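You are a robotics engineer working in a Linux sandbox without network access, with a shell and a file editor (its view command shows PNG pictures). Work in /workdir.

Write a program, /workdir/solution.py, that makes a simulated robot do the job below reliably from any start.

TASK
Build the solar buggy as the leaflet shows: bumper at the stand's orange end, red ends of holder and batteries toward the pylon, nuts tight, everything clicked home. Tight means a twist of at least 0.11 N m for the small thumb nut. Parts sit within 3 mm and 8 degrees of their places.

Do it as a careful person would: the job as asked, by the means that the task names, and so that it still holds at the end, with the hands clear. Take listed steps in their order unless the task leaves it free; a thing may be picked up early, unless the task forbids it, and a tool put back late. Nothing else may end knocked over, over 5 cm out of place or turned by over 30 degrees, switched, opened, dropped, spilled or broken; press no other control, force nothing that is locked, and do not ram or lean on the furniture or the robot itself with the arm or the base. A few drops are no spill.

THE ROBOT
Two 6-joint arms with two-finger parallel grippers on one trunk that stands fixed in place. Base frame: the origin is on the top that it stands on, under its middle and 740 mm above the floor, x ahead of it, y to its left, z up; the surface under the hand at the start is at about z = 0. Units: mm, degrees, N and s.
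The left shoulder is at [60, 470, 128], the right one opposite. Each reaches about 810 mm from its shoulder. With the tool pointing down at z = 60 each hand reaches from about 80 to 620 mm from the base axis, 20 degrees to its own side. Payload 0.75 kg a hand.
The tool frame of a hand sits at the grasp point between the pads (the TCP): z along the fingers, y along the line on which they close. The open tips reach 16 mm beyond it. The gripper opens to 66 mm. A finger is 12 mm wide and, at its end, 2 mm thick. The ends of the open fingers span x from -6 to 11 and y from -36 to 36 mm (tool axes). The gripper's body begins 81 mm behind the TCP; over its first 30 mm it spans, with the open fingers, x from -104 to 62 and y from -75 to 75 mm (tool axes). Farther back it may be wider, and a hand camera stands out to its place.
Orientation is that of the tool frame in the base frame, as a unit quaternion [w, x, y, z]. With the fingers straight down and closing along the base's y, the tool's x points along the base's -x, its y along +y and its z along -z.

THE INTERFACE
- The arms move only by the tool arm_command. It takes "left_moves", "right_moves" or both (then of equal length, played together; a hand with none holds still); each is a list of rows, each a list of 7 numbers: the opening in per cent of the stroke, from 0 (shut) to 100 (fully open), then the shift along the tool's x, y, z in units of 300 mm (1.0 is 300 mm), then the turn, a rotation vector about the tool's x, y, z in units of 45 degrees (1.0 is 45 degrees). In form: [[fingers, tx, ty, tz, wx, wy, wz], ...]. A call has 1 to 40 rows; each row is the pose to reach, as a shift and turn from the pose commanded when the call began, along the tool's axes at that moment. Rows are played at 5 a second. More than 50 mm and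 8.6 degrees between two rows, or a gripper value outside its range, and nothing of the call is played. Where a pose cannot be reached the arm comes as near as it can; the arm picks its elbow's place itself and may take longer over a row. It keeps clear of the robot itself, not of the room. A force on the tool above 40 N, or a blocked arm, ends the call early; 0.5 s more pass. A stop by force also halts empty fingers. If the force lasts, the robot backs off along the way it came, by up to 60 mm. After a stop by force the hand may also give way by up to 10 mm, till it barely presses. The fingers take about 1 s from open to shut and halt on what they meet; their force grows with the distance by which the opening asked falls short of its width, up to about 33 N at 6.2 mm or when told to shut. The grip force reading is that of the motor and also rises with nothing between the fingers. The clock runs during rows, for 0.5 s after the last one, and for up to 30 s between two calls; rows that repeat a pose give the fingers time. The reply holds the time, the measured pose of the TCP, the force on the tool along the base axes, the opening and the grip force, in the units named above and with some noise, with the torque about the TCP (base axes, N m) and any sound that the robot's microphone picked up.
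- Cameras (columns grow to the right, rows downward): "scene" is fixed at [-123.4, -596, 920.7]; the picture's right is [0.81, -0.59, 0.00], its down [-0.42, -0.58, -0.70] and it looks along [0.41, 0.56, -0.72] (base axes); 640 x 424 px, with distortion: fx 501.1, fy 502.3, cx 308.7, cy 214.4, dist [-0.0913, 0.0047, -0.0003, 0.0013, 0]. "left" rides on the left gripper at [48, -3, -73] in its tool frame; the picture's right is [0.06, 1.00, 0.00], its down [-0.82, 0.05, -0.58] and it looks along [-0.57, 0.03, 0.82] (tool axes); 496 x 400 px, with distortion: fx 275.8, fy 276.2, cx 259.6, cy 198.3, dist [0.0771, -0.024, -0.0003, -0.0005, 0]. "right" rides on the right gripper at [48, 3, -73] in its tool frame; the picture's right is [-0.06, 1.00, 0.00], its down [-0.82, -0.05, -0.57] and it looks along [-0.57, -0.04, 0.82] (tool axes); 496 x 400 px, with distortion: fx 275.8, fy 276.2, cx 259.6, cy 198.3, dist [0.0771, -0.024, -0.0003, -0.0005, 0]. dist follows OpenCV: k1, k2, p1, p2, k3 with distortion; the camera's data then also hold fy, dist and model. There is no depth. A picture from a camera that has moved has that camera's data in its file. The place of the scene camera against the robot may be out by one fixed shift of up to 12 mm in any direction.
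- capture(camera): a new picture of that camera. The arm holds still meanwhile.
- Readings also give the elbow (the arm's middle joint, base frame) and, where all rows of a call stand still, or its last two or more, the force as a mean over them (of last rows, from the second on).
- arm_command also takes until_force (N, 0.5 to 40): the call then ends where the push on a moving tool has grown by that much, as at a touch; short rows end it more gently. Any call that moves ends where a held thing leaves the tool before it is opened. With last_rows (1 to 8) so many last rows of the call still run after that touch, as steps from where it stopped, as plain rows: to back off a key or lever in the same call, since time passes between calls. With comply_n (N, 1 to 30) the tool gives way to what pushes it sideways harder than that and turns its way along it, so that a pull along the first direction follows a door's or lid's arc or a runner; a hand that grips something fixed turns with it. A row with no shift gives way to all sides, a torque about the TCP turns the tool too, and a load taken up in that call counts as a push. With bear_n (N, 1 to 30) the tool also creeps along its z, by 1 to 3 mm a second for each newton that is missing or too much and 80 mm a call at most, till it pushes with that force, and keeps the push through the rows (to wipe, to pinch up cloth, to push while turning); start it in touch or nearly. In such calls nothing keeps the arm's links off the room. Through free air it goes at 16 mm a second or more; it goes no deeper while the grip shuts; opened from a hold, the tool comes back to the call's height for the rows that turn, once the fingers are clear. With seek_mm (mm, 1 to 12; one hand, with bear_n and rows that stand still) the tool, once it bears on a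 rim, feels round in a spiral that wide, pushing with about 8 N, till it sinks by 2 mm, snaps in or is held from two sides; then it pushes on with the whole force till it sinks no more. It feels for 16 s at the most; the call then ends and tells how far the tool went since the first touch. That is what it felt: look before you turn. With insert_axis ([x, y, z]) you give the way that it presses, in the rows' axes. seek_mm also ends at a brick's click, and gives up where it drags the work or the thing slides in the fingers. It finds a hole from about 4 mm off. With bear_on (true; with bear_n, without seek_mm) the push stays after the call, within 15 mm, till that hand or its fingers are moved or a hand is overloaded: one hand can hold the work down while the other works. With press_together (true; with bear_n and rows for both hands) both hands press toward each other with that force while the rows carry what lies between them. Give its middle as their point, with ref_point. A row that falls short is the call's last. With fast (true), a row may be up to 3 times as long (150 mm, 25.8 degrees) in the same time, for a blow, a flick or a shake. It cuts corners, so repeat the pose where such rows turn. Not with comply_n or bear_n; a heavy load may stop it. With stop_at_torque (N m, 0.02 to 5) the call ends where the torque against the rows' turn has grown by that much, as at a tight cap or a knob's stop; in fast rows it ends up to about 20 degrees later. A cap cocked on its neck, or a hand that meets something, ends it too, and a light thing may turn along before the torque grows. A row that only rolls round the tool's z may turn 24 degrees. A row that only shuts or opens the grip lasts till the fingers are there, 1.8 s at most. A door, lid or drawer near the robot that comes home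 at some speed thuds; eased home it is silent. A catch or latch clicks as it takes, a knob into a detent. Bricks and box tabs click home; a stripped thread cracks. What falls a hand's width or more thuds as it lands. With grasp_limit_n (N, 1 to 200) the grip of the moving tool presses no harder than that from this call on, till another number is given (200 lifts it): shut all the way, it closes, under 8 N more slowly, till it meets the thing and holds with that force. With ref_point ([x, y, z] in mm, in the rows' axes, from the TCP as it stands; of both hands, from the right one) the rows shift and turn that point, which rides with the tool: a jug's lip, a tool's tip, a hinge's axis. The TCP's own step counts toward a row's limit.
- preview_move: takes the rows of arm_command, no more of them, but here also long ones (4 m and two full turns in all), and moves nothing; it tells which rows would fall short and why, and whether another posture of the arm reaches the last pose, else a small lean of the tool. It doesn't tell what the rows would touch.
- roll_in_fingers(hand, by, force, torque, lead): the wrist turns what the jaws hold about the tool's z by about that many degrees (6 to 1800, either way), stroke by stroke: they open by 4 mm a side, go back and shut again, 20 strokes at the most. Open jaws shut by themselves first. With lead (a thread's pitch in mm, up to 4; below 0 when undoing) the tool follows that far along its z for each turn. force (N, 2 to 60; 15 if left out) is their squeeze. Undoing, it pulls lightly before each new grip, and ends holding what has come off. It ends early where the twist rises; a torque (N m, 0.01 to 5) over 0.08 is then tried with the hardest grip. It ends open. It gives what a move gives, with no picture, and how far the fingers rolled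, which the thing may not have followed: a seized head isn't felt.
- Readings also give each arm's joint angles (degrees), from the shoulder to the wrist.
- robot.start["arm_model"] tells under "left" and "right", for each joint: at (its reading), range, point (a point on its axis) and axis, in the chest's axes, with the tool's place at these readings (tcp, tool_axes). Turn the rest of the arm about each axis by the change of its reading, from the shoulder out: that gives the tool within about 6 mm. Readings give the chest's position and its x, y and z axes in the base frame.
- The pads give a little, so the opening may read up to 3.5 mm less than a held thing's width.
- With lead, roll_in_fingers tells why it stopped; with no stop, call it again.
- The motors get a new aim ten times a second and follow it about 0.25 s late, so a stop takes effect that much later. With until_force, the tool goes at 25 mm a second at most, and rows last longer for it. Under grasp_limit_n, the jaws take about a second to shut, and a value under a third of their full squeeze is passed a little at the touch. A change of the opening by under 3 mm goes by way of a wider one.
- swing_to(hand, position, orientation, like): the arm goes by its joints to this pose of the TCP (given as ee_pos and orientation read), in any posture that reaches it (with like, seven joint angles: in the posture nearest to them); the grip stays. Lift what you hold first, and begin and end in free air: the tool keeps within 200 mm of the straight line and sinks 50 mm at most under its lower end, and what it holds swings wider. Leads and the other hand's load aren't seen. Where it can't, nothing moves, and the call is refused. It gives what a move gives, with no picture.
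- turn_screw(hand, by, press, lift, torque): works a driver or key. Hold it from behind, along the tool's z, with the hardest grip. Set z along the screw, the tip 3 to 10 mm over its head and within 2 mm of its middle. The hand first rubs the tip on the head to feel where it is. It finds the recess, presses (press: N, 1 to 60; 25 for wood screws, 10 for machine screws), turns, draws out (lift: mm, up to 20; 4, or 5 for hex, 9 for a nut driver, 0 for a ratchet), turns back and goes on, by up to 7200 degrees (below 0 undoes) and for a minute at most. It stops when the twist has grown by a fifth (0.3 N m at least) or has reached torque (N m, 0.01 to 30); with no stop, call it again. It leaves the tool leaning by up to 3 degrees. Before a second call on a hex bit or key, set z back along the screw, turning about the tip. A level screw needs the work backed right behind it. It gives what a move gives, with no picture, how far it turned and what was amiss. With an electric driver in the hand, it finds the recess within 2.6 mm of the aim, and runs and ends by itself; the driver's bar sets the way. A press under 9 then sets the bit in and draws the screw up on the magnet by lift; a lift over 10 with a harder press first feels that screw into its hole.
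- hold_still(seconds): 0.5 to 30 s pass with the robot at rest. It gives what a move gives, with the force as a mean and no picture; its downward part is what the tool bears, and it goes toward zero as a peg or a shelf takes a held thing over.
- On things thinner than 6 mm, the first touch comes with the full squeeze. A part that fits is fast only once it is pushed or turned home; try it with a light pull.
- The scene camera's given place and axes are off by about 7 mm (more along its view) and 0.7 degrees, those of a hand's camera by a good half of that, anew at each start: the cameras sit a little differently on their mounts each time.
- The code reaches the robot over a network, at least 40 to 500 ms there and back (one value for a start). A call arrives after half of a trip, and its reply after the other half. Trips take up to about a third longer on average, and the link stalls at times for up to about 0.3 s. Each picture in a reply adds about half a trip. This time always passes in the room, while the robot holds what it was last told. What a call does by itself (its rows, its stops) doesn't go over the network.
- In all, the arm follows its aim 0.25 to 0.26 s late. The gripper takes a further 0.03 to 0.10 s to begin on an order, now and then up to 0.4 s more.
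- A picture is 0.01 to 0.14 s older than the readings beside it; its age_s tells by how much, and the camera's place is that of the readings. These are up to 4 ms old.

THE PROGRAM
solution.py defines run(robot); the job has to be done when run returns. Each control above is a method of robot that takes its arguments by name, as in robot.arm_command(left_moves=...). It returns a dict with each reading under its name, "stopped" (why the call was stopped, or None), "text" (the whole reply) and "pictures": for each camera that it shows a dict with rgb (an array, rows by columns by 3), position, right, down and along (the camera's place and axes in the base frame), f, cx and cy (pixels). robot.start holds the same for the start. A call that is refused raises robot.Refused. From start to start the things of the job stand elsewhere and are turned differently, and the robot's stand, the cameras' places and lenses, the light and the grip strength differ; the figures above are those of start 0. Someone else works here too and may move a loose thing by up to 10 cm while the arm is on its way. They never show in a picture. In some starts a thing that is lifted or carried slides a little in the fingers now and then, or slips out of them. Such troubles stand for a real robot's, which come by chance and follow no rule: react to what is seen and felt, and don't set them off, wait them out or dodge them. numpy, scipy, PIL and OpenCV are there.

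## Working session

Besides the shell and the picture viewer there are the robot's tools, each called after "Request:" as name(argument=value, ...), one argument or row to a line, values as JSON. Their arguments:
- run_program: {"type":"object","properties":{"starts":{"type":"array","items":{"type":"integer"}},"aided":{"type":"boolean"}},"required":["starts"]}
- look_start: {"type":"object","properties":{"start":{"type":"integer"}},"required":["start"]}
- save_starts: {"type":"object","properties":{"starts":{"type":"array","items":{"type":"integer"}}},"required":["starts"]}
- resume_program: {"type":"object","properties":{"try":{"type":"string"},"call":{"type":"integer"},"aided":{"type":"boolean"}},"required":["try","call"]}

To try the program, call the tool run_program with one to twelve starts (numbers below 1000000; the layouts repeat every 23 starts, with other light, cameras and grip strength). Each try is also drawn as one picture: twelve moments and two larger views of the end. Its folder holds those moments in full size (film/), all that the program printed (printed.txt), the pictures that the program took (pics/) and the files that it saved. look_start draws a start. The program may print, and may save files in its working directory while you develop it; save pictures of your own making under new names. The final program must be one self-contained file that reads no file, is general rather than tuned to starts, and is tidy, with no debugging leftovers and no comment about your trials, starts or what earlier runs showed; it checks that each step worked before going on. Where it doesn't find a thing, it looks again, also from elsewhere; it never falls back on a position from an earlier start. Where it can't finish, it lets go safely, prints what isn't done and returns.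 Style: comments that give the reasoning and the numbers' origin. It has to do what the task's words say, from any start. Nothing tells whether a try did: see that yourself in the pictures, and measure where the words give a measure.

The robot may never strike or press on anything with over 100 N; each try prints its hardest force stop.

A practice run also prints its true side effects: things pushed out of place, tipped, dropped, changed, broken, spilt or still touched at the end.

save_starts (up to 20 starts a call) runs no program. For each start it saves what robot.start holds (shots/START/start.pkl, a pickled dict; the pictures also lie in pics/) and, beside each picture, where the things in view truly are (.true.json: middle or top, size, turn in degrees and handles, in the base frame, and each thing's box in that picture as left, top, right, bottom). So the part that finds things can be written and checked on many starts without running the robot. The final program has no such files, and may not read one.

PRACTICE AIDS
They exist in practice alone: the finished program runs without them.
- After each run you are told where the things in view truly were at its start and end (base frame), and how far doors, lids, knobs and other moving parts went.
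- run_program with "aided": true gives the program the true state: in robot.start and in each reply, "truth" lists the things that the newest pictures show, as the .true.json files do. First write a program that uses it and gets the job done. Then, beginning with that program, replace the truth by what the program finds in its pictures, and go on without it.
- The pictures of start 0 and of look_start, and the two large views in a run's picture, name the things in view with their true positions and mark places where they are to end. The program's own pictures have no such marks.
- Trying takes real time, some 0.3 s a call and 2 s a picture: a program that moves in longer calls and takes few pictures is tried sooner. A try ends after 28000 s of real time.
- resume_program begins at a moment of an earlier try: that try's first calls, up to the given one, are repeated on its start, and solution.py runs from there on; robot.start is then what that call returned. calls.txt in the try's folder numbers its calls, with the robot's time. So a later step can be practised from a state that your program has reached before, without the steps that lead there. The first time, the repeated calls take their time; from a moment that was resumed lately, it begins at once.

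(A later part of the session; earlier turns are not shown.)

```bash
cd /workdir; cat src/i_build.py src/e_arm.py
```

```text
# ------------------------------------------------------------------ building

STOPOVER_COST = 8.0
BARE_STAND = Kind("stand", moved(STAND.pieces, shift(z=-STAND_TOP)), "wood orange", 360, raised=STAND_TOP)
PADS = shift(PAD_X, 0, 12)  # where the fingers touch a part
THREAD, PITCH = 4.5, 0.8  # a nut drops onto its M5 post until it is this far from home
TWIST = 0.16  # N m: the 0.11 asked for, with room for the error of the torque reading
STROKE_END = 140.0  # the wrist rolls from minus this to plus this, well within its range


class Load:
    """A part in the fingers: its pose in the tool frame, and that pose's covariance."""

    def __init__(self, arm, grasp, t, rest):
        self.arm, self.grasp, self.kind, self.pose, self.rest = arm, grasp, grasp.kind, t, rest
        self.outline = surface_points(*zip(self.kind.solid.low, self.kind.solid.high), 15)
        self.covariance = self.spread([0.8, 0.5, 0.8], [0.7, 1.5, 0.7])
        self.mask = self.edges = None

    def points(self):
        return apply(self.pose, self.outline)

    def spread(self, mm, degrees):
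        """Covariance from standard deviations at the pads, along the tool's axes."""
        pinched = carry_twist(inverse(PADS) @ self.pose)
        return pinched @ spread(mm, degrees) @ pinched.T

    def is_held(self):
        return self.grasp.width - 5 < self.arm.gap < self.grasp.width + 3

    def check(self):
        if not self.is_held():
            raise Trouble("the %s has left the fingers" % self.kind.name)

    def has_slid(self, view):
        """The camera rides on the hand, so a part that sits firm keeps its edges on the same rows."""
        self.check()
        edges = view.level_edges()
        match = {rows: np.corrcoef(self.edges, np.roll(edges, -rows, 0)[self.mask])[0, 1] for rows in range(-12, 13)}
        return match[0] < max(0.2, 0.5 * max(match.values()))

    def measure(self, shot, others, plain=False):
        """Sees how the part sits in the fingers. plain: only the table is behind it, so all its edges can be trusted."""
        self.check()
        if self.mask is not None and not self.has_slid(shot.view):
            return note("steady", shot=shot, held=self.pose)  # dev
            return
        to_camera, scene = inverse(self.arm.mount), shot.scene(others)
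        # A part slides mostly along the fingers, or swings between the pads.
        tries = [(0, self.covariance, 3, 0.07)] * (self.mask is None)
        tries += [(0, self.covariance + self.spread([1.2, 0.3, 3], [0.7, 3, 0.7]), 14, 0.03)]
        tries += [(swing, self.spread([3, 0.5, 3], [1.5, 8, 1.5]), 14, 0) for swing in (0, -14, 14) if plain]
        fits = []
        for swing, covariance, reach, favour in tries:
            guess = to_camera @ PADS @ spin("y", swing) @ inverse(PADS) @ self.pose
            found = fit(shot.view, self.kind.solid, guess, covariance, reach, scene)
            fits.append((found.quality + favour, found, covariance))
        _, found, covariance = max(fits, key=lambda entry: entry[0])
        seen = self.arm.mount @ found.pose
        change = twist_between(PADS, seen @ inverse(self.pose) @ PADS)  # dev
        note("in hand" if self.mask is None else "SLID", np.array([f[1].quality for f in fits]), found.runs, change[:3], change[3:] / DEG, shot=shot, held=seen)  # dev
        self.pose, self.covariance = seen, np.linalg.inv(np.linalg.inv(covariance) + found.information / 2)
        self.mask = shot.covered([Thing(self.kind, shot.tool() @ seen)]) & (cv2.erode(shot.view.free, np.ones((9, 1))) > 0)
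        self.edges = shot.view.level_edges()[self.mask]


class Builder(Table):
    def __init__(self, robot):
        super().__init__(robot)
        self.built, self.load, self.last_seen = [], None, None

    def frame(self):
        return self.buggy.pose if self.buggy else self.stand.pose @ shift(z=STAND_TOP)

    def planner(self, step, *without):
        return Planner(self.arms, step, self.frame(), self.room(*without))

    def plan(self, step):
        """The cheapest way on: (thing, stance at the start, stance at the end, the rest there or None for the seat)."""
        options, upright = [], step.kind.rests[0]
        for thing in self.loose:
            if thing.kind is step.kind:
                planner = self.planner(step, thing)
                direct = planner.direct(thing.pose)
                options += [(*direct, thing, None)] if direct else []
                if not direct or direct[0] > 2 * STOPOVER_COST:
                    stop = planner.stopover(thing.pose, upright)
                    options += [(stop[0] + STOPOVER_COST, *stop[1:], thing, upright)] if stop else []
        if not options:
            raise Lost("no way to bring the %s to its place" % step.kind.name)
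        cost, start, end, thing, rest = min(options, key=lambda option: option[0])
        note("plan", step.kind.name, start.arm.name, rest is None, cost, thing.pose[:2, 3], start.opening, end.opening, np.degrees(np.arccos(-np.array([(s.part @ s.grasp.pose)[2, 2] for s in (start, end)]))), start.grasp.pose[:3, 3])  # dev
        return thing, start, end, rest

    def confirm(self, arm, thing):
        """Looks at a part that is about to be picked; gives its pose as this arm sees it."""
        shot = self.look(arm)
        found = shot.sight(thing, self.things(), 2, 3)
        seen = shot.camera() @ found.pose
        note("hover", found.quality, found.likeness, found.runs, (seen - thing.pose)[:3, 3], shot=shot, thing=thing.pose)  # dev
        if found.quality < 0.53:
            raise Trouble("the %s isn't where it was" % thing.kind.name)
        thing.pose = laid_down(thing, seen).pose
        return pose(seen[:3, 3], thing.pose[:3, :3])

    def pick(self, thing, start):
        arm, grasp = start.arm, start.grasp
        self.use(arm)
        arm.opening = start.opening
        self.travel(arm, start.part @ grasp.pose @ shift(z=-HOVER))
        self.loose.remove(thing)
        self.last_seen = thing.centre()
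        arm.line(self.confirm(arm, thing) @ grasp.pose @ shift(z=-22), 10)
        part = self.confirm(arm, thing)
        target = part @ grasp.pose
        arm.settle(target @ shift(z=-16), target[:3, 2], within=0.6)
        arm.line(target, 4)
        if thing.kind is PROPELLER:  # only 2 mm of the hub's wall rise above the blades, so the tips rest on these
            arm.line(target @ shift(z=2), 2, touching=True)
        note("at grasp", twist_between(target, arm.tool())[:3])  # dev
        arm.grip(0, grasp_limit_n=200)
        held = inverse(arm.tool()) @ part
        note("shut", arm.gap, grasp.width, twist_between(target, arm.tool())[:3])  # dev
        self.load = Load(arm, grasp, shift(y=-apply(held, grasp.pinch.frame[:3, 3])[1]) @ held, thing.rest)
        if not self.load.is_held():
            raise Trouble("the fingers missed the %s" % thing.kind.name)
        arm.line(shift(z=45) @ arm.tool(), 12)
        self.load.measure(self.look(arm, grasp.width), self.things(), plain=True)

    def put_down(self, end, rest):
        load, arm = self.load, self.load.arm
        self.travel(arm, shift(z=35) @ end.part @ inverse(load.pose), load.points())
        load.measure(self.look(arm, load.grasp.width), self.things(), plain=True)
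        target = end.part @ inverse(load.pose)
        arm.line(shift(z=5) @ target, 10)
        arm.line(shift(z=-1) @ target, 2, touching=True)
        note("put down", twist_between(target, arm.tool())[:3])  # dev
        self.loose.append(laid_down(Thing(load.kind, np.eye(4), rest), arm.tool() @ load.pose))
        self.let_go(end.opening)

    def let_go(self, opening):
        arm, self.load = self.busy, None
        was = arm.tool()
        arm.grip(opening)
        note("opened", twist_between(was, arm.tool())[:3], arm.gap)  # dev
        arm.line(was @ shift(z=-HOVER), 10)

    def frame_in(self, shot, *extra):
        """The chassis's pose as this arm sees it, or, before it is on the stand, the place for it."""
        base = self.buggy or Thing(BARE_STAND, self.frame())
        others = [*extra] + self.things(None if self.buggy else self.stand)
        found = shot.sight(base, others, 1.5, 0.7)
        if found.quality < 0.5:
            found = max(found, shot.sight(base, others, 4, 2), key=lambda f: f.quality)
        frame = shot.camera() @ found.pose
        change = twist_between(base.pose, frame)  # dev
        note("base", found.quality, found.runs, change[:3], change[3:] / DEG, shot=shot, frame=frame)  # dev
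        if found.quality < 0.42:
            raise Trouble("the %s can't be made out" % base.kind.name)
        return frame

    def aim(self, seat, shot):
        """The tool's pose for a seated part, from one picture of both the part and what it goes onto."""
        held = Thing(self.load.kind, shot.tool() @ self.load.pose)
        return self.frame_in(shot, held) @ seat @ inverse(self.load.pose)

    def line_up(self, step, seat, out):
        """Brings the part to just before its seat's mouth. Gives the tool's pose for a seated part, or None if it slid."""
        load, arm = self.load, self.load.arm
        above = arm.tool()
        if step.kind is CHASSIS:  # it hides the stand, so the look is taken from beside it
            arm.line(pose(-50 * np.sign(self.frame()[0, 1]) * self.frame()[:3, 1]) @ above)
        shot = self.look(arm, load.grasp.width)
        load.measure(shot, self.things())
        target = self.aim(seat, shot)
        if step.kind is CHASSIS:
            arm.line(above)
        for _ in range(3):
            arm.settle(pose((step.lead_in + 4) * out) @ target, -out)
            shot = self.look(arm, load.grasp.width)
            if load.has_slid(shot.view):
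                return note("slid near the seat", shot=shot, held=load.pose)  # dev
                return None
            if step.kind is not CHASSIS:
                target = self.aim(seat, shot)
            off = arm.tool()[:3, 3] - target[:3, 3]
            note("off", off, twist_between(target, arm.tool())[3:] / DEG, shot=shot, held=load.pose)  # dev
            if np.linalg.norm(np.cross(off, out)) < 0.7 and np.linalg.norm(twist_between(target, arm.tool())[3:]) < 2 * DEG:
                break
        return target

    def push_home(self, step, target, out):
        """Pushes the part in; tells whether it went home. If not, it is left free of its seat."""
        load, arm = self.load, self.load.arm
        arm.sounds = ""
        depth = THREAD if step.kind is NUT else 0.0

        def short():
            return (arm.tool()[:3, 3] - target[:3, 3]) @ out

        def entered():
            return short() < step.lead_in - 2.5

        def home():
            return "snap" in arm.sounds or not step.clicks and short() < depth + 1.3

        def move(height, speed):
            arm.line(pose((height - short()) * out) @ arm.tool(), speed, touching=True)
            note("moved", height, arm.tool()[:3, 3] - target[:3, 3], arm.force, arm.sounds)  # dev

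        def press(force, seek=None):
            if not home():
                arm.bear(force, -out, 12, seek)
                note("sought" if seek else "pressed", force, arm.tool()[:3, 3] - target[:3, 3], arm.force, arm.gap, arm.sounds)  # dev
        arm.line(pose(max(step.lead_in - 6, -1.0) * out) @ target, 2, touching=True)
        note("in", arm.tool()[:3, 3] - target[:3, 3], arm.force, arm.gap, arm.sounds)  # dev
        if not entered():
            press(14, seek=3)
        if entered() and not home() and step.lead_in > 6:
            move(depth - 1, 3)
        if entered() and step.clicks:  # a catch takes 6 to 14 N
            press(14)
            press(24)
        if entered() and not home() and step.kind is not PROPELLER:
            # Held askew, it jams; the seat sets it straight once the grip is eased.
            if not step.clicks:
                press(10, seek=2)
            if not home():
                arm.grip(load.grasp.width + 3)
                note("eased", arm.tool()[:3, 3] - target[:3, 3], arm.sounds)  # dev
                arm.grip(0)
                press(20, seek=2)
        # A catch may still take as the push ends, and pulling on would then lift the whole buggy.
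        for _ in range(2):
            if not home():
                move(short() + 2.5, 1)
        return home()

    def screw_down(self, step, seat, opening):
        """Runs a nut down its thread stroke by stroke, and tightens it."""
        load, arm = self.load, self.load.arm
        self.load, left = None, THREAD
        for _ in range(16):
            arm.grip(opening)
            arm.roll(-STROKE_END, 23)
            shot = self.look(arm)
            nut = shift(z=max(left, 0)) @ seat
            post = self.frame_in(shot, Thing(NUT, self.frame() @ nut))
            own = shot.sight(Thing(NUT, post @ nut), self.things(), 1.5, 1)  # dev
            note("nut", left, own.quality, (inverse(post @ seat) @ shot.camera() @ own.pose)[:3, 3], arm.tool()[:3, 3] - (post @ seat @ load.grasp.pose)[:3, 3], [(t["centre"], t["yaw"]) for t in SPY.truth if "nut" in t["name"] and t["centre"][2] > 50])  # dev
            post = NUT.nearest_twin(post @ seat, arm.tool() @ inverse(load.grasp.pose))
            arm.settle(shift(z=1.5) @ post @ load.grasp.pose, within=0.5)
            # With a light grip the fingers slip before a fast stroke can strain the thread.
            arm.grip(0, grasp_limit_n=10)
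            stopped = arm.roll(STROKE_END, 15, stop_at_torque=0.07)
            left -= PITCH * (arm.q[5] / DEG + STROKE_END) / 360
            note("stroke", stopped, arm.q[5] / DEG, arm.gap, arm.tool()[:3, 3] - (post @ load.grasp.pose)[:3, 3])  # dev
            if stopped and arm.q[5] < (STROKE_END - 40) * DEG:
                arm.grip(0, grasp_limit_n=200)
                before = arm.q[5] / DEG
                tight = arm.roll(min(before + 100, STROKE_END), 2.6, stop_at_torque=TWIST)
                note("tighten", tight, arm.q[5] / DEG - before, arm.force)  # dev
                if tight:
                    return
        raise Lost("a nut turns without getting tight")

    def seat(self, step, end):
        load, arm = self.load, self.load.arm
        seat, out = inverse(self.frame()) @ end.part, (self.frame() @ step.seat)[:3, 2]
        ready = pose((step.lead_in + 25) * out) @ end.part
        self.travel(arm, ready @ inverse(load.pose), load.points())
        for _ in range(4):
            target = self.line_up(step, seat, out)
            if target is not None and self.push_home(step, target, out):
                break
            arm.line(ready @ inverse(load.pose), 5)
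        else:
            raise Trouble("the %s won't go into its place" % step.kind.name)
        if step.kind is NUT:
            self.screw_down(step, seat, end.opening)
        self.add(step, seat)
        self.let_go(end.opening)
        shot = self.look(arm)
        frame = self.frame_in(shot)
        own = fit(shot.view, step.kind.solid, inverse(shot.camera()) @ frame @ seat, spread(1.5, 2), 5, [])  # dev
        change = twist_between(frame @ seat, shot.camera() @ own.pose)  # dev
        note("seated", own.quality, change[:3], change[3:] / DEG)  # dev
        self.buggy.pose = laid_down(self.buggy, frame).pose

    def add(self, step, seat):
        self.built.append((step, seat))
        pieces = [piece for done, t in self.built for piece in moved(done.kind.pieces, t)]
        self.buggy = Thing(Kind("buggy", pieces, "teal", 360, raised=STAND_TOP), self.frame())

    def recover(self, step):
        """After a trouble: backs off, and lays a part that is still held on the table."""
        arm, load = self.busy, self.load
        if load:
            self.last_seen = apply(arm.tool() @ load.pose, load.kind.solid.middle)
        if load and not load.is_held():
            self.load, load = None, None
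        arm.line(shift(z=40) @ arm.tool(), 10)
        if load:
            held = Stance(arm, Grasp(load.kind, load.grasp.pinch, inverse(load.pose), 0), None, None, 0)
            self.put_down(self.planner(step).stopover(None, load.rest, held)[2], load.rest)

    def perform(self, step):
        """Does one step of the leaflet, with fresh attempts where something goes wrong."""
        for _ in range(8):
            try:
                to_do = sum(other.kind is step.kind for other in STEPS[len(self.built):])
                while sum(thing.kind is step.kind for thing in self.loose) < to_do:
                    self.search(step.kind, self.last_seen)
                thing, start, end, rest = self.plan(step)
                self.pick(thing, start)
                if not rest:
                    return self.seat(step, end)
                self.put_down(end, rest)
            except Trouble as trouble:
                print("%s; trying again" % trouble)
                note("TROUBLE", trouble, self.busy.tool()[:3, 3])  # dev
                self.recover(step)
        raise Lost("the %s couldn't be fitted" % step.kind.name)


# ---------------------------------------------------------------------- arms

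JOINTS = [0, 1, 3, 4, 5, 6]  # the third of the seven listed joints is rigid
DOWN = spin("y", 180)
STROKE = 66.0


class Trouble(Exception):
    """A step went wrong in a way that a fresh attempt may cure."""


class Arm:
    """Moves one arm to true poses, making up for its encoder offsets and its friction."""

    # What the cameras calibrate: six joint zeros, then twists of the foot and of the tool.
    ERROR_SIZES = np.r_[np.array([1.2, 1.0, 1.0, 3.0, 2.0, 3.0]) * DEG,
                        0.7, 0.7, 1.5, np.array([0.3, 0.3, 0.1]) * DEG,
                        0.7, 0.7, 1.0, np.array([0.25, 0.25, 0.3]) * DEG]

    def __init__(self, robot, name):
        self.robot, self.name = robot, name
        self.side = 1 if name == "left" else -1
        start, model = robot.start, robot.start["arm_model"][name]
        chest = pose(start["chest position"], np.array(start["chest axes"]).T)
        self.zero = np.array(model["at"])[JOINTS] * DEG
        self.limits = np.array(model["range"])[JOINTS] * DEG
        self.points = apply(chest, np.array(model["point"])[JOINTS])
        self.axes = unit(np.array(model["axis"])[JOINTS] @ chest[:3, :3].T)
        self.home = chest @ pose(model["tcp"], Rotation.from_matrix(np.array(model["tool_axes"]).T).as_matrix())
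        self.foot = pose(self.points[1])
        self._home_angles, (hinge, forearm, along) = self._angles(self.home)
        self._senses = np.sign((self.axes * [(0, 0, 1), hinge, hinge, forearm, hinge, along]).sum(1))
        self.errors = np.zeros(18)
        self.opening = STROKE
        self.take(start)
        given = start["pictures"][name]
        axes = Rotation.from_matrix(np.array([given["right"], given["down"], given["along"]], float).T).as_matrix()
        self.mount, self.gains = inverse(self.chain(self.q)[0]) @ pose(given["position"], axes), np.ones(3)
        self.sounds = ""
        self.assume_at_rest()

    def chain(self, q):
        """Pose of the tool as the motors see it, and its twist per radian of each joint."""
        t, points, axes = np.eye(4), [], []
        for point, axis, angle in zip(self.points, self.axes, q - self.zero):
            points.append(apply(t, point))
            axes.append(t[:3, :3] @ axis)
            r = turn(axis * angle)
            t = t @ pose(point - r @ point, r)
        t = t @ self.home
        return t, np.vstack([(np.cross(axes, t[:3, 3] - points) @ t[:3, :3]).T, (axes @ t[:3, :3]).T])

    def _invert(self, target, q):
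        for _ in range(40):
            t, rows = self.chain(q)
            step = np.linalg.lstsq(rows, twist_between(t, target), rcond=None)[0]
            q = q + step * min(1.0, 0.5 / (np.abs(step).max() + 1e-12))
            if np.abs(step).max() < 1e-4:
                return q
        return None

    def _foot_error(self):
        return twisted(self.foot, self.errors[6:12]) @ inverse(self.foot)

    def tool(self, q=None):
        """The true pose of the tool."""
        q = self.q if q is None else q
        return twisted(self._foot_error() @ self.chain(q + self.errors[:6])[0], self.errors[12:])

    def error_rows(self, q):
        """Twist of the tool per calibration number."""
        t, rows = self.chain(q + self.errors[:6])
        return np.hstack([rows, carry_twist(inverse(self.foot) @ t), np.eye(6)])

    def _angles(self, tools):
        """Joint angles in closed form (elbow up, wrist unflipped), each in its own sense and from its own zero."""
        wrist = tools[..., :3, :3] @ apply(inverse(self.home), self.points[4]) + tools[..., :3, 3] - self.points[1]
        upper, fore = np.linalg.norm(self.points[2] - self.points[1]), np.linalg.norm(self.points[4] - self.points[2])
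        swing, span = np.arctan2(wrist[..., 1], wrist[..., 0]), np.linalg.norm(wrist, axis=-1)
        bend = np.arccos(np.clip((span ** 2 - upper ** 2 - fore ** 2) / (2 * upper * fore), -1, 1))
        rise = np.arcsin(wrist[..., 2] / span) + np.arctan2(fore * np.sin(bend), upper + fore * np.cos(bend))
        hinge = np.stack([-np.sin(swing), np.cos(swing), 0 * swing], -1)
        forearm = np.stack([np.cos(swing) * np.cos(rise - bend), np.sin(swing) * np.cos(rise - bend), np.sin(rise - bend)], -1)
        under, y, z = np.cross(hinge, forearm), tools[..., :3, 1], tools[..., :3, 2]
        twist = np.arctan2((z * hinge).sum(-1), (z * under).sum(-1))
        pivot = np.cos(twist)[..., None] * hinge - np.sin(twist)[..., None] * under
        roll = np.arctan2((np.cross(pivot, y) * z).sum(-1), (pivot * y).sum(-1))
        angles = np.stack([swing, -rise, bend, twist, np.arccos(np.clip((z * forearm).sum(-1), -1, 1)), roll], -1)
        return angles, (hinge, forearm, z)

    def roughly(self, targets):
        """Joint readings for one pose or many, good to about a degree."""
        angles = self._angles(inverse(self._foot_error()) @ targets)[0]
        q = self.zero + self._senses * (angles - self._home_angles) - self.errors[:6]
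        return (q + math.pi) % (2 * math.pi) - math.pi

    def solve(self, target, near=None):
        """Joint readings that truly give this pose, or None."""
        wanted = inverse(self._foot_error()) @ target @ inverse(twisted(np.eye(4), self.errors[12:]))
        q = self._invert(wanted, (self.roughly(target) if near is None else near) + self.errors[:6])
        return None if q is None else q - self.errors[:6]

    def margin(self, q):
        """Degrees to the nearest joint limit. A nearly straight elbow or wrist counts as one."""
        if q is None:
            return -1.0
        low = np.maximum(self.limits[:, 0], np.array([-180, -180, 32, -140, 10, -180]) * DEG)
        high = np.minimum(self.limits[:, 1], np.array([180, 180, 150, 140, 180, 180]) * DEG)
        return np.minimum(q - low, high - q).min(-1) / DEG - 4

    def take(self, reply):
        """Keeps the readings. Joint angles come in steps of 0.1 degree; the pose reading refines them."""
        w, x, y, z = reply[self.name + "_orientation"]
        read = pose(reply[self.name + "_ee_pos"], Rotation.from_quat([x, y, z, w]).as_matrix())
        rough = np.array(reply[self.name + "_joint angles"])[JOINTS] * DEG
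        t, rows = self.chain(rough)
        weighted = rows.T @ np.linalg.inv(spread(0.1, 0.06))
        self.q = rough + np.linalg.solve(weighted @ rows + np.eye(6) / (0.03 * DEG) ** 2,
                                         weighted @ twist_between(t, read))
        self.gap = reply[self.name + "_finger_gap"]
        self.force = np.array(reply[self.name + "_force"])

    def lead(self, q, sliding):
        """How far each joint's command runs ahead of it while it slides forward (+1) or back (-1).

        Measured on the free arm: the shoulder's friction and sag grow with the reach."""
        reach = np.linalg.norm((self.chain(q)[0][:3, 3] - self.points[1])[:2]) / 500
        friction = np.array([0.11, 0.1 + 0.8 * reach, 0.3, 0.12, 0.08, 0.17])
        return (np.array([0, -1.1 * reach, -0.4, 0, 0, 0]) + friction * sliding) * DEG

    def assume_at_rest(self):
        """After the robot has moved the command by itself, it is taken to balance the arm."""
        self.sliding = np.zeros(6)
        self.aim = self.q + self.lead(self.q, self.sliding)

    def send(self, targets, **options):
        """One call. The targets are poses relative to the commanded pose at its start."""
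        rows = [[100 * self.opening / STROKE, *t[:3, 3] / 300, *rotvec(t) / (45 * DEG)] for t in targets]
        reply = self.robot.arm_command(**{self.name + "_moves": [[float(v) for v in row] for row in rows]}, **options)
        self.take(reply)
        self.sounds += str(reply.get("heard") or "")
        if reply["stopped"]:  # a stop sets the command to the measured pose
            self.sliding, self.aim = np.zeros(6), self.q.copy()
        return reply

    def play(self, path, rest=2, touching=False, **options):
        """Runs through joint positions, one a row, taking up each joint's friction where it turns round."""
        path, last = list(path) + [path[-1]] * rest, self.q
        while True:
            base, targets = inverse(self.chain(self.aim)[0]), [np.eye(4)]
            while path and len(targets) <= 36:
                q = path.pop(0)
                turned = np.abs(q - last) > 0.1 * DEG
                self.sliding, last = np.where(turned, np.sign(q - last), self.sliding), np.where(turned, q, last)
                self.aim = q + self.lead(q, self.sliding)
                step = twist_between(targets[-1], base @ self.chain(self.aim)[0])
                # A row may span 50 mm and 8.6 degrees.
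                parts = 1 + int(max(np.linalg.norm(step[:3]) / 48, np.linalg.norm(step[3:]) / (8.4 * DEG)))
                targets += [twisted(targets[-1], step * (k + 1) / parts) for k in range(parts)]
            reply = self.send(targets[1:41], **options)
            if reply["stopped"]:
                raise Trouble(reply["stopped"])
            if not path:
                if not touching:
                    self.aim = self.q + np.clip(self.aim - self.q, self.lead(self.q, -1.5), self.lead(self.q, 1.5))
                return

    def glide(self, q, **options):
        """To a joint position, easing in and out so that the soft joints don't overshoot."""
        marks = [self.chain(self.q + (q - self.q) * k / 4)[0] for k in range(5)]
        steps = np.array([twist_between(a, b) for a, b in zip(marks, marks[1:])])
        length = max(np.linalg.norm(steps[:, :3], axis=1).sum() / 40, np.linalg.norm(steps[:, 3:], axis=1).sum() / (7.5 * DEG))
        self.play([self.q + (q - self.q) * share for share in eased(length)], **options)

    def straight(self, start, target, speed):
        """Joint positions along a straight way to a true pose, up to speed mm apart."""
        here = self.tool(start)
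        whole = twist_between(here, target)
        path = [start]
        for share in eased(max(np.linalg.norm(whole[:3]) / speed, np.linalg.norm(whole[3:]) / (6 * DEG))):
            path.append(self.solve(twisted(here, whole * share), path[-1]))
            if path[-1] is None or self.margin(path[-1]) < min(-3.0, self.margin(start) - 0.5):
                raise Trouble("a straight move leaves the %s arm's reach" % self.name)
        return path[1:]

    def line(self, target, speed=20.0, **options):
        self.play(self.straight(self.q, target, speed), **options)

    def settle(self, target, way=(0, 0, -1), within=0.4, tries=6):
        """Comes to rest at the target, heading along way.

        The joints stick and slip, so small corrections miss. Each one is therefore made with a
        run-up that has all joints sliding in the same sense every time."""
        goal = self.solve(target, self.q)
        back = self.solve(shift(*-8 * np.array(way)) @ target, self.q)
        if goal is None or back is None:
            raise Trouble("a pose is beyond the %s arm's reach" % self.name)
        sense = np.where(np.abs(goal - back) > 0.15 * DEG, np.sign(goal - back), 1)
        run_up = sense * np.maximum(np.abs(goal - back), np.array([0.4, 0.4, 0.6, 0.5, 0.6, 0.6]) * DEG)
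        for attempt in range(tries):
            start = [self.q + (goal - run_up - self.q) * share for share in (0.5, 1, 1)]
            self.play(start + [goal - run_up * share for share in (0.75, 0.5, 0.3, 0.15, 0.05, 0)])
            expected = self.q + self.lead(self.q, sense)
            self.aim += (expected - self.aim) * (1.0, 0.7, 0.5)[min(attempt, 2)]
            off = self.tool()[:3, 3] - target[:3, 3]
            along = off @ way
            if np.linalg.norm(off - along * np.array(way)) < within * (1 + 0.15 * attempt) and abs(along) < 1.5:
                return

    def bear(self, force, way, rows=8, seek=None):
        """Pushes along way (in the base frame); with seek it feels so many mm around for a hole."""
        options = {"seek_mm": seek, "insert_axis": [float(v) for v in self.tool()[:3, :3].T @ way]} if seek else {}
        reply = self.send([np.eye(4)] * rows, bear_n=force, **options)
        self.assume_at_rest()
        return reply

    def roll(self, angle, rate, **options):
        """Turns the last joint alone to an angle, by up to rate degrees a row. Tells whether it was stopped."""
        by = angle - self.aim[5] / DEG
        rows = math.ceil(abs(by) / rate + 1e-6)
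        self.aim[5] = angle * DEG
        return bool(self.send([spin("z", by * (k + 1) / rows) for k in range(rows)], **options)["stopped"])

    def grip(self, opening, **options):
        self.opening = float(np.clip(opening, 0, STROKE))
        return self.send([np.eye(4)] * 3, **options)


def eased(length):
    """Shares of a way that is so many full rows long, with slower rows at both ends."""
    count = math.ceil(length + 2)
    speeds = np.minimum(np.minimum(np.arange(1, count + 1) / 2, np.arange(count, 0, -1) / 3), 1)
    return np.cumsum(speeds) / speeds.sum()
```

```bash
cd /workdir; cat src/f_world.py src/h_table.py
```

```text
# --------------------------------------------------------------------- world
# Where things lie and how the arms are out of true is worked out together, from
# all pictures that show things at rest.

FLAT = [0, 1, 5]  # the parts of a twist that are free on the table: x, y and heading
SHOT_SPREAD = spread(1.0, 0.3)  # what is left of an arm's error once it is calibrated


class Thing:
    """Something of a kind at a pose in the base frame; rest is how it lies on the table."""

    def __init__(self, kind, t, rest=None):
        self.kind, self.solid, self.pose, self.rest = kind, kind.solid, t, rest or kind.rests[0]

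    def centre(self):
        return apply(self.pose, self.solid.middle)


def level_spread(t, mm, degrees, height=1.5, lean=0.5):
    """Covariance of the twist of a thing at t that is free mainly along the table."""
    turned = carry_twist(pose(axes=t[:3, :3]))
    return turned @ spread([mm, mm, height], [lean, lean, degrees]) @ turned.T


class Shot:
    """A hand camera's picture, with the joint angles that it was taken at."""

    def __init__(self, arm, q, gap, picture):
        self.arm, self.q, self.gap = arm, q, gap
        self.view = View(picture, arm.gains, inverse(arm.mount), gap)
        self.twist = np.zeros(6)
        self.sightings = []

    def tool(self):
        return twisted(self.arm.tool(self.q), self.twist)

    def camera(self):
        return self.tool() @ self.arm.mount

    def project(self, points):
        """Pixels of points in the base frame, and which of them are in view."""
        seen = apply(inverse(self.camera()), points)
        pixels = self.view.pixels(seen)
        return pixels, self.view.is_free(pixels) & (np.abs(seen[..., :2]).max(-1) < 1.1 * seen[..., 2])

    def share_in_view(self, thing):
        corners = apply(thing.pose, (thing.solid.corners + 0.2 * thing.solid.middle) / 1.2)
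        return self.project(corners)[1].mean()

    def scene(self, things, near=None):
        """The things as seen from this camera; with near, only those in line with that one."""
        to_camera = inverse(self.camera())

        def overlaps(a, b):
            to_a, to_b = apply(to_camera, a.centre()), apply(to_camera, b.centre())
            sizes = a.solid.radius / np.linalg.norm(to_a) + b.solid.radius / np.linalg.norm(to_b)
            return a is not b and angle_between(to_a, to_b) * DEG < 1.2 * sizes
        return [(thing.solid, to_camera @ thing.pose) for thing in things if near is None or overlaps(thing, near)]

    def covered(self, things, margin=2):
        """Mask of the pixels that these things take up."""
        mask = np.zeros_like(self.view.free)
        for solid, t in self.scene(things):
            for corners in apply(t, solid.corners).reshape(-1, 8, 3):
                if corners[:, 2].min() > 10:
                    cv2.fillConvexPoly(mask, cv2.convexHull(self.view.pixels(corners).round().astype(np.int32)), 1)
        return cv2.dilate(mask, np.ones((2 * margin + 1,) * 2, np.uint8)) > 0

    def on_plane(self, pixels, z):
        """Where the pixels' rays meet the level plane at z, and the area there that each covers."""
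        camera, rays = self.camera(), self.view.rays(pixels)
        down = np.maximum(-(rays @ camera[2, :3]), 0.05)
        reach = (camera[2, 3] - z) / down
        return apply(camera, rays * reach[:, None]), (reach / self.view.focal[0]) ** 2 * rays[:, 2] ** 3 / down

    def window(self, solid, t, margin=3, most=900):
        """An even sample of the free pixels around a solid."""
        corners = self.view.pixels(apply(t, solid.corners))
        low = np.maximum(corners.min(0) - margin, 0).astype(int)
        high = np.minimum(corners.max(0) + margin, self.view.free.shape[::-1]).astype(int)
        step = max(1, math.ceil(math.sqrt(np.prod(np.maximum(high - low, 0)) / most)))
        v, u = (k.ravel() for k in np.mgrid[low[1]:max(high[1], low[1]):step, low[0]:max(high[0], low[0]):step])
        free = self.view.free[v, u] > 0
        return u[free], v[free]

    def colour_match(self, kind, t, others=()):
        """How well the kind's paints at t (in the camera) cover the pixels of their colours, 0 to 1."""
        u, v = self.window(kind.solid, t, 4)
        if not len(u):
            return 0.0
        _, paint, _, owner = cast([(kind.solid, t), *others], self.view.rays(np.c_[u, v]))
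        both = either = 0
        for name in kind.colours:
            drawn, seen = (owner == 0) & (paint == PAINT_INDEX[name]), self.view.matches(name)[v, u] & (owner <= 0)
            both, either = both + (drawn & seen).sum(), either + (drawn | seen).sum()
        return both / (either + 1)

    def sight(self, thing, others, mm=3.0, degrees=3.0):
        """Fits a thing that lies within some mm and degrees of its pose."""
        t, scene = inverse(self.camera()) @ thing.pose, self.scene(others, thing)
        reach = min(1.5 + 2 * mm * self.view.focal[0] / np.linalg.norm(apply(t, thing.solid.middle)), 16)
        found = fit(self.view, thing.solid, t, level_spread(thing.pose, mm, degrees), reach, scene)
        found.likeness = found.quality * self.colour_match(thing.kind, found.pose, scene) ** 0.5
        return found


@functools.lru_cache(None)
def key_face(kind, rest):
    """Middle and area of the key paint as seen from straight above."""
    corners, step = apply(rest.pose, kind.solid.corners), max(0.5, kind.solid.radius / 40)
    x, y = np.meshgrid(*(np.arange(corners[:, k].min() + step / 2, corners[:, k].max(), step) for k in (0, 1)))
    eye = np.array([0, 0, 5000.0])
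    rays = unit(np.c_[x.ravel(), y.ravel(), 0 * x.ravel()] - eye)
    depth, paint, _ = kind.solid.cast(apply(inverse(rest.pose), eye), rays @ rest.pose[:3, :3])
    keyed = np.isfinite(depth) & (paint == PAINT_INDEX[rest.key])
    return (eye + rays[keyed] * depth[keyed, None]).mean(0), keyed.sum() * step ** 2


def on_the_table(point):
    """The part of the table that the arms can reach."""
    return 30 < point[0] < 740 and abs(point[1]) < 620


def guesses(shot, kind, rest, mask, within=on_the_table):
    """For each patch in a mask of the key paint: (overlap, thing) for poses that would cover it, best first."""
    joined = cv2.morphologyEx(mask.astype(np.uint8), cv2.MORPH_CLOSE, np.ones((3, 3), np.uint8))
    count, labels, stats, _ = cv2.connectedComponentsWithStats(joined)
    middle, area = key_face(kind, rest)
    to_camera = inverse(shot.camera())
    for label in range(1, count):
        if stats[label, 4] < 8:
            continue
        v, u = np.nonzero(labels == label)
        thinning = 1 + len(u) // 500
        points, cover = shot.on_plane(np.c_[u, v][::thinning], middle[2])
        centre = cover @ points / cover.sum()
        if not 0.3 < cover.sum() * thinning / area < 3 + 60 * middle[2] / area or not within(centre):
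            continue
        if kind.solid.radius > 55:
            x, y = np.linalg.eigh(np.cov(points[:, :2].T, aweights=cover))[1][:, 1]
            yaws = math.degrees(math.atan2(y, x)) + np.arange(0, rest.symmetry, 90 if kind is AXLE else 180)
        else:
            yaws = np.arange(0, rest.symmetry or 1, 18)
        found = []
        for yaw in yaws:
            t = on_table(*centre[:2], yaw) @ shift(-middle[0], -middle[1]) @ rest.pose
            overlap = 0
            for _ in range(4 if kind.solid.radius > 100 else 2):
                u, v = shot.window(kind.solid, to_camera @ t, 6, 500)
                if not len(u):
                    break
                depth, paint, _, _ = cast([(kind.solid, to_camera @ t)], shot.view.rays(np.c_[u, v]))
                drawn = np.isfinite(depth) & (paint == PAINT_INDEX[rest.key])
                if not drawn.any():
                    break
                overlap = (drawn & mask[v, u]).sum() / (drawn | (labels[v, u] == label)).sum()
                there, cover = shot.on_plane(np.c_[u, v][drawn], centre[2])
                t = shift(*centre - cover @ there / cover.sum()) @ t
            found.append((overlap * (0.5 + shot.colour_match(kind, to_camera @ t)) / 1.5, Thing(kind, t, rest)))
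        yield sorted(found, key=lambda pair: -pair[0])


def laid_down(thing, t):
    """The thing at the pose on the table that is nearest to t."""
    level = t @ inverse(thing.rest.pose)
    return Thing(thing.kind, on_table(level[0, 3], level[1, 3], heading(level)) @ thing.rest.pose, thing.rest)


def adjust(arms, shots, rounds=4):
    """Least squares over the arms' errors, the sighted things' places and each picture's own small error."""
    shots = [shot for shot in shots if shot.sightings]
    things = list(dict.fromkeys(thing for shot in shots for thing, _ in shot.sightings))
    first_thing = 18 * len(arms)
    size = first_thing + 3 * len(things)
    for round_number in range(rounds):
        stiffness = np.r_[np.tile(Arm.ERROR_SIZES ** -2.0, len(arms)), np.tile([1e-4, 1e-4, 1.0], len(things))]
        normal, pull = np.diag(stiffness), np.zeros(size)
        pull[:first_thing] = -stiffness[:first_thing] * np.concatenate([arm.errors for arm in arms])
        eliminated = []
        for shot in shots:
            tool, arm_rows = shot.tool(), shot.arm.error_rows(shot.q)
            own = np.linalg.inv(SHOT_SPREAD)
            own_pull, mixed = -own @ shot.twist, np.zeros((6, size))
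            for thing, found in shot.sightings:
                expected = inverse(tool @ shot.arm.mount) @ thing.pose
                seen = thing.kind.nearest_twin(found.pose, expected)
                change = carry_twist(inverse(found.pose) @ seen)
                weight = np.linalg.inv(change @ np.linalg.inv(found.information + 1e-6 * np.eye(6)) @ change.T + spread(0.15, 0.1))
                miss = twist_between(expected, seen)
                if round_number:
                    weight /= 1 + miss @ weight @ miss / 12
                by_tool, rows = -carry_twist(inverse(tool) @ thing.pose), np.zeros((6, size))
                rows[:, 18 * arms.index(shot.arm):][:, :18] = by_tool @ arm_rows
                rows[:, first_thing + 3 * things.index(thing):][:, :3] = carry_twist(thing.rest.pose)[:, FLAT]
                normal += rows.T @ weight @ rows
                pull += rows.T @ weight @ miss
                own += by_tool.T @ weight @ by_tool
                own_pull += by_tool.T @ weight @ miss
                mixed += by_tool.T @ weight @ rows
            eliminated.append(np.linalg.solve(own, np.c_[own_pull, mixed]))
            pull -= mixed.T @ eliminated[-1][:, 0]
            normal -= mixed.T @ eliminated[-1][:, 1:]
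        step = np.linalg.solve(normal, pull)
        for k, arm in enumerate(arms):
            arm.errors = arm.errors + step[18 * k:][:18]
        for k, thing in enumerate(things):
            x, y, yaw = step[first_thing + 3 * k:][:3]
            thing.pose = thing.pose @ inverse(thing.rest.pose) @ on_table(x, y, yaw / DEG) @ thing.rest.pose
        for shot, solved in zip(shots, eliminated):
            shot.twist = shot.twist + solved[:, 0] - solved[:, 1:] @ step


def find_landmark(shots, kind):
    """Finds the stand or the chassis while the arms' errors are still unknown; notes the sightings."""
    sightings = []
    for shot in shots:
        for options in guesses(shot, kind, kind.rests[0], shot.view.matches(kind.rests[0].key)):
            if options[0][0] > 0.45:
                found = max((fit_from_afar(shot.view, kind.solid, inverse(shot.camera()) @ thing.pose, spread(10, 3), 12)
                             for _, thing in options), key=lambda f: f.quality)
                if found.quality > 0.55:
                    sightings.append((shot, found))
    if not sightings:
        return None
    shot, best = max(sightings, key=lambda pair: pair[1].quality ** 3 * pair[1].runs)
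    thing = laid_down(Thing(kind, np.eye(4)), shot.camera() @ best.pose)
    for shot, found in sightings:
        off = twist_between(thing.pose, shot.camera() @ found.pose)
        if np.linalg.norm(off[:3]) < 90 and abs(off[5]) < 25 * DEG:
            shot.sightings.append((thing, found))
    return thing


def clear_views(shots, thing, others, most):
    """The pictures that show the thing best: near, whole and not hidden behind the others."""
    ranked = []
    for shot in shots:
        share = shot.share_in_view(thing)
        if share > 0.3:
            middle = apply(inverse(shot.camera()), thing.centre())
            distance = np.linalg.norm(middle)
            hidden = cast(shot.scene(others, thing), unit(middle)[None])[0][0] < distance - thing.solid.radius
            if distance < 600 and not hidden:
                ranked.append((share ** 2 / distance, shot))
    return [shot for _, shot in sorted(ranked, key=lambda pair: -pair[0])[:most]]


def find(shots, kind, known, rests, within=on_the_table):
    """Candidates for a part among what the known things don't explain: (likeness, thing), best first."""
    seeds = []
    for shot in shots:
        ignored = shot.covered(known)
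        for rest in rests:
            # A black part in a shadow stands out only by being darker still.
            for paint in (rest.key, "shaded black") if rest.key == "black" else (rest.key,):
                for options in guesses(shot, kind, rest, shot.view.matches(paint) & ~ignored, within):
                    seeds += [(overlap * shot.share_in_view(thing), shot, thing) for overlap, thing in options[:3] if overlap > 0.2]
    candidates, tried = [], []
    for _, shot, thing in sorted(seeds, key=lambda seed: -seed[0]):
        def close(other, mm, degrees):
            off = twist_between(thing.pose, kind.nearest_twin(other.pose, thing.pose))
            return np.linalg.norm(off[:3]) < mm and np.linalg.norm(off[3:]) < degrees * DEG
        if sum(close(other, 15, 360) for other in tried) >= 6 or len(tried) >= 30 or any(
                close(other, 8, 25) and likeness > 0.6 for likeness, other in candidates):
            continue
        tried.append(thing)
        found = shot.sight(thing, known, 3, 12)
        if found.likeness > 0.3:
            thing = laid_down(thing, shot.camera() @ found.pose)
            views = [other for other in clear_views(shots, thing, known, 5) if other is not shot][:4]
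            likenesses = [found.likeness] + [other.sight(thing, known, 4, 4).likeness for other in views]
            # Shadows or fingers may spoil a view or two.
            candidates.append((np.mean(sorted(likenesses)[-3:]) * (1 - 0.15 / len(likenesses)), thing))
    distinct = []
    for likeness, thing in sorted(candidates, key=lambda pair: -pair[0]):
        if all(np.linalg.norm(other.centre() - thing.centre()) > min(kind.solid.high - kind.solid.low) for _, other in distinct):
            distinct.append((likeness, thing))
    return distinct


def resight(shots, things, others, mm):
    """Notes the things' sightings afresh in the pictures that show them best."""
    for thing in things:
        for shot in shots:
            shot.sightings = [pair for pair in shot.sightings if pair[0] is not thing]
        large = thing.solid.radius > 100
        for shot in clear_views(shots, thing, others, 16 if large else 7):
            found = shot.sight(thing, others, mm, 1 if large else 3)
            if found.quality > 0.5 and found.runs >= (60 if large else 10):
                shot.sightings.append((thing, found))


# ----------------------------------------------------------------- obstacles

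GRID = 3.0
GRID_X, GRID_Y = np.meshgrid(np.arange(30, 800, GRID), np.arange(-700, 760, GRID), indexing="ij")


def votes(shots, masks, points):
    """In how many pictures each point falls on the mask."""
    count = np.zeros(len(points))
    for shot, mask in zip(shots, masks):
        pixels, in_view = shot.project(points)
        count += in_view & View.lies_on(mask, pixels)
    return count


def find_leaflets(shots):
    """A leaflet stands where the table looks warm, like paper; its sheet leans back from the front edge."""
    floor = np.stack([GRID_X, GRID_Y, 0 * GRID_X], -1)
    warmth, total = 0 * GRID_X, 0 * GRID_X + 1e-9
    for shot in shots:
        pixels, in_view = shot.project(floor)
        light, a, b = shot.view.read(cv2.GaussianBlur(shot.view.features, (0, 0), 1.0), pixels).transpose(2, 0, 1)
        weight = (in_view & (light > 60) & (np.hypot(a, b) < 0.14 * light)) / ((floor - shot.camera()[:3, 3]) ** 2).sum(-1)
        warmth, total = warmth + weight * (0.34 * a + 0.94 * b) / (light + 12), total + weight
    # Paper's warmth is about 0.04 and the table's 0.
    foot = cv2.morphologyEx(np.uint8(warmth > 0.022 * total), cv2.MORPH_OPEN, np.ones((3, 3)))
    _, labels, stats, _ = cv2.connectedComponentsWithStats(cv2.morphologyEx(foot, cv2.MORPH_CLOSE, np.ones((3, 3))))
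    leaflets = []
    for label in np.flatnonzero(stats[1:, 4] * GRID ** 2 > 12000) + 1:
        cells = np.c_[GRID_X[labels == label], GRID_Y[labels == label]]
        # The front edge is the line facing the robot with most cells right behind it and fewest before it.
        options = []
        for yaw in np.arange(-8, 8.1, 0.5):
            depth = cells @ spin("z", yaw)[:2, 0]
            options += [(((depth >= front) & (depth < front + 15)).sum() - 2 * ((depth < front) & (depth > front - 15)).sum(), yaw, front)
                        for front in depth.min() + np.arange(0, 90, 1.5)]
        _, yaw, front = max(options)
        depth, side = (cells @ spin("z", yaw)[:2, :2]).T
        ends = np.percentile(side[(depth > front) & (depth < front + 60)], [0.5, 99.5])
        if front > 400:
            leaflets.append(Thing(leaflet(ends[1] - ends[0] + 6), spin("z", yaw) @ shift(front - 1.5, ends.mean())))
    return leaflets


def clutter(shots, known):
    """Heights of whatever else stands on the table: all that no picture shows to be bare table or air."""
    covers = [shot.covered(known, 3) for shot in shots]
    bare = [cv2.erode(shot.view.matches("table").astype(np.uint8), np.ones((3, 3))) for shot in shots]
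    solid = [~(shot.view.matches("table") | cover) for shot, cover in zip(shots, covers)]
    heights, cells = np.zeros(GRID_X.size), np.arange(GRID_X.size)
    for z in range(2, 90, 6):
        points = np.c_[GRID_X.ravel()[cells], GRID_Y.ravel()[cells], 0 * cells + z]
        cells = cells[(votes(shots, bare, points) == 0) & (votes(shots, solid, points) >= 2)]
        heights[cells] = z + 4
    heights = heights.reshape(GRID_X.shape).astype(np.float32)
    # Shadows at the foot of known things aren't clutter.
    cells = np.c_[GRID_X[heights > 0], GRID_Y[heights > 0], 0 * GRID_X[heights > 0] + 3]
    nearest = np.min([thing.solid.distance(apply(inverse(thing.pose), cells)) for thing in known], 0)
    heights[heights > 0] *= nearest > 6
    return cv2.morphologyEx(heights, cv2.MORPH_OPEN, np.ones((2, 2)))


# ----------------------------------------------------------------- the table

# Hand poses for a look at the whole table: x, y to the arm's own side, z, heading and tilt.
SURVEY = ((260, 400, 240, 0, 5), (130, 210, 250, 0, 5), (270, 200, 250, 0, 5), (400, 230, 250, 0, 5),
          (490, 330, 240, 0, -8), (420, 380, 240, 70, 0), (420, 300, 230, -80, 5), (380, 150, 210, -90, 5),
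          (230, 170, 230, -90, 5), (300, 90, 190, -150, 0), (200, 330, 220, -100, 10))
PARK = (250, 400, 240, 0, 0)
LIKELY = 0.3  # the likeness from which a candidate is taken to be the part


class Lost(Exception):
    """The job can't go on."""


def hand_pose(arm, x, y, z, yaw, tilt):
    return on_table(x, arm.side * y, arm.side * yaw, z) @ spin("y", tilt) @ DOWN


class Table:
    """Knows where everything is, and takes the hands about between the things."""

    def __init__(self, robot):
        self.robot = robot
        self.arms = [Arm(robot, name) for name in ("left", "right")]
        self.stand = self.buggy = None
        self.leaflets, self.loose, self.layers = [], [], Room.layered(0 * GRID_X)
        self.busy = None

    def things(self, *without):
        return [thing for thing in [self.stand, self.buggy] + self.leaflets + self.loose if thing and thing not in without]

    def room(self, *without):
        return Room(self.things(*without) + [ROBOT], self.layers)

    def picture(self, arm):
        return self.robot.capture(camera=arm.name)["pictures"][arm.name]

    def look(self, arm, gap=0.0):
        return Shot(arm, arm.q, max(arm.gap, gap), self.picture(arm))

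    def survey(self):
        """Looks at the whole table, calibrates cameras and arms on what it sees, and charts the parts."""
        shots = []
        for arm in self.arms:
            arm.take(self.robot.hold_still(seconds=0.5))
            arm.glide(arm.solve(hand_pose(arm, *PARK)))
        for arm in self.arms:
            taken = []
            for view in SURVEY:
                arm.glide(arm.solve(hand_pose(arm, *view)))
                taken.append((arm.q, self.picture(arm)))
            arm.glide(arm.solve(hand_pose(arm, *PARK)))
            arm.gains, arm.mount, _ = calibrate_camera([picture for _, picture in taken], arm.mount, arm.gap)
            shots += [Shot(arm, q, arm.gap, picture) for q, picture in taken]
        self.chart(shots)

    def chart(self, shots):
        self.stand, chassis = (find_landmark(shots, kind) for kind in (STAND, CHASSIS))
        if not self.stand or not chassis:
            raise Lost("the stand or the chassis is nowhere to be seen")
        self.loose = [chassis]
        adjust(self.arms, shots, 6)
        resight(shots, self.things(), self.things(), 3)
        adjust(self.arms, shots)
        self.leaflets = find_leaflets(shots)
        for kind in PARTS[1:]:
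            for _ in range(kind.count):
                for likeness, thing in find(shots, kind, self.things(), kind.rests[:1])[:1]:
                    if likeness > LIKELY:
                        self.loose.append(thing)
                        resight(shots, [thing], self.things(), 4)
                        adjust(self.arms, shots, 3)
        resight(shots, [self.stand] + self.loose, self.things(), 2)
        adjust(self.arms, shots)
        self.leaflets = find_leaflets(shots)
        self.heights = clutter(shots, self.things())
        self.layers = Room.layered(self.heights)

    def use(self, arm):
        """One arm works at a time; the other waits at its own side."""
        if self.busy not in (None, arm):
            self.travel(self.busy, hand_pose(self.busy, *PARK))
        self.busy = arm

    def travel(self, arm, target, load=np.zeros((0, 3))):
        """Takes the hand, with a load given as points in the tool frame, to the target by a clear way."""
        goal, room, hand = arm.solve(target), self.room(), hand_points(round(arm.opening))[::3]
        if arm.margin(goal) < -3:
            raise Trouble("a pose is beyond the %s arm's reach" % arm.name)
        points, extra = np.vstack([hand[:, :3], load]), np.r_[hand[:, 3], np.zeros(len(load))]

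        def clearance(q):
            there = apply(arm.tool(q), points)
            return (np.minimum(room.distances(there, extra + 25), there[:, 2]) - extra).min()
        ends = [(arm.tool(q)[:3, 3], clearance(q) - 1) for q in (arm.q, goal)]

        def shortfall(way):
            """By how much the way comes closer to anything than 20 mm, or than its ends do nearby."""
            worst = 0.0
            for a, b in zip([arm.q] + way, way):
                for share in np.linspace(0, 1, 2 + int(np.abs(b - a) @ [450, 450, 400, 200, 250, 100] / 25)):
                    q = a + (b - a) * share
                    wanted = min(20, *(clear + 0.25 * np.linalg.norm(arm.tool(q)[:3, 3] - end) for end, clear in ends))
                    worst = max(worst, wanted - clearance(q))
            return worst
        raised, high = np.array([0, -6, 0, 0, 0, 0]) * DEG, arm.solve(hand_pose(arm, 270, 230, 250, 0, 0))
        best = None
        for via, (up, down) in itertools.product((0, 1), ((0, 0), (1, 1), (2, 2), (4, 1), (1, 4), (4, 4))):
            middle = [np.r_[high[:5], (arm.q[5] + goal[5]) / 2]] * via
            way = [arm.q + up * raised] * (up > 0) + middle + [goal + down * raised] * (down > 0) + [goal]
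            best = min(best or (np.inf, way), (shortfall(way), way), key=lambda pair: pair[0])
            if best[0] <= 0:
                break
        note("travel", len(best[1]), best[0])  # dev
        if best[0] > 12:
            raise Trouble("there is no clear way for the %s arm" % arm.name)
        for q in best[1]:
            arm.glide(q, rest=2 if q is goal else 0)

    def look_around(self, point, distance=210.0, count=4):
        """Pictures of a place from well different sides."""
        room, options = self.room(), {arm: [] for arm in self.arms}
        for arm, yaw, tilt in itertools.product(self.arms, range(0, 360, 30), (-10, 10, 30)):
            axes = (spin("z", yaw) @ DOWN @ spin("y", -tilt))[:3, :3]
            ray = axes @ (-0.31, 0, 0.95)  # through the upper half of the picture, which the fingers leave free
            tool = pose(point - distance * ray - axes @ arm.mount[:3, 3], axes)
            if arm.margin(arm.roughly(tool)) > 4 and room.hand_clearance(tool, STROKE, 20) > 15:
                options[arm].append((tool, ray))
        arm = max(self.arms, key=lambda a: len(options[a]))
        chosen = sorted(options[arm], key=lambda option: option[1][2])[:1]
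        while len(chosen) < min(count, len(options[arm])):
            chosen.append(max(options[arm], key=lambda option: min(angle_between(option[1], ray) for _, ray in chosen)))
        return self.tour(arm, sorted((tool for tool, _ in chosen), key=lambda tool: arm.roughly(tool)[5]))

    def tour(self, arm, tools):
        self.use(arm)
        arm.opening, shots = STROKE, []
        for tool in tools:
            self.travel(arm, tool)
            shots.append(self.look(arm))
        return shots

    def search(self, kind, near):
        """Finds a part that isn't where it was: first round the place near, then on the whole table."""
        shots = []
        for everywhere in (False, True)[near is None:]:
            if everywhere:
                for arm in self.arms:
                    shots += self.tour(arm, [hand_pose(arm, *view) for view in SURVEY])
            else:
                shots += self.look_around(np.r_[near[:2], 10])
            candidates = find(shots, kind, self.things(), kind.rests)
            note("search", kind.name, [(round(l, 2), t.centre().round().tolist(), kind.rests.index(t.rest)) for l, t in candidates[:3]])  # dev
            if candidates and candidates[0][0] > (LIKELY if everywhere else 0.45):
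                self.loose.append(candidates[0][1])
                return
        raise Lost("the %s is nowhere to be seen" % kind.name)
```

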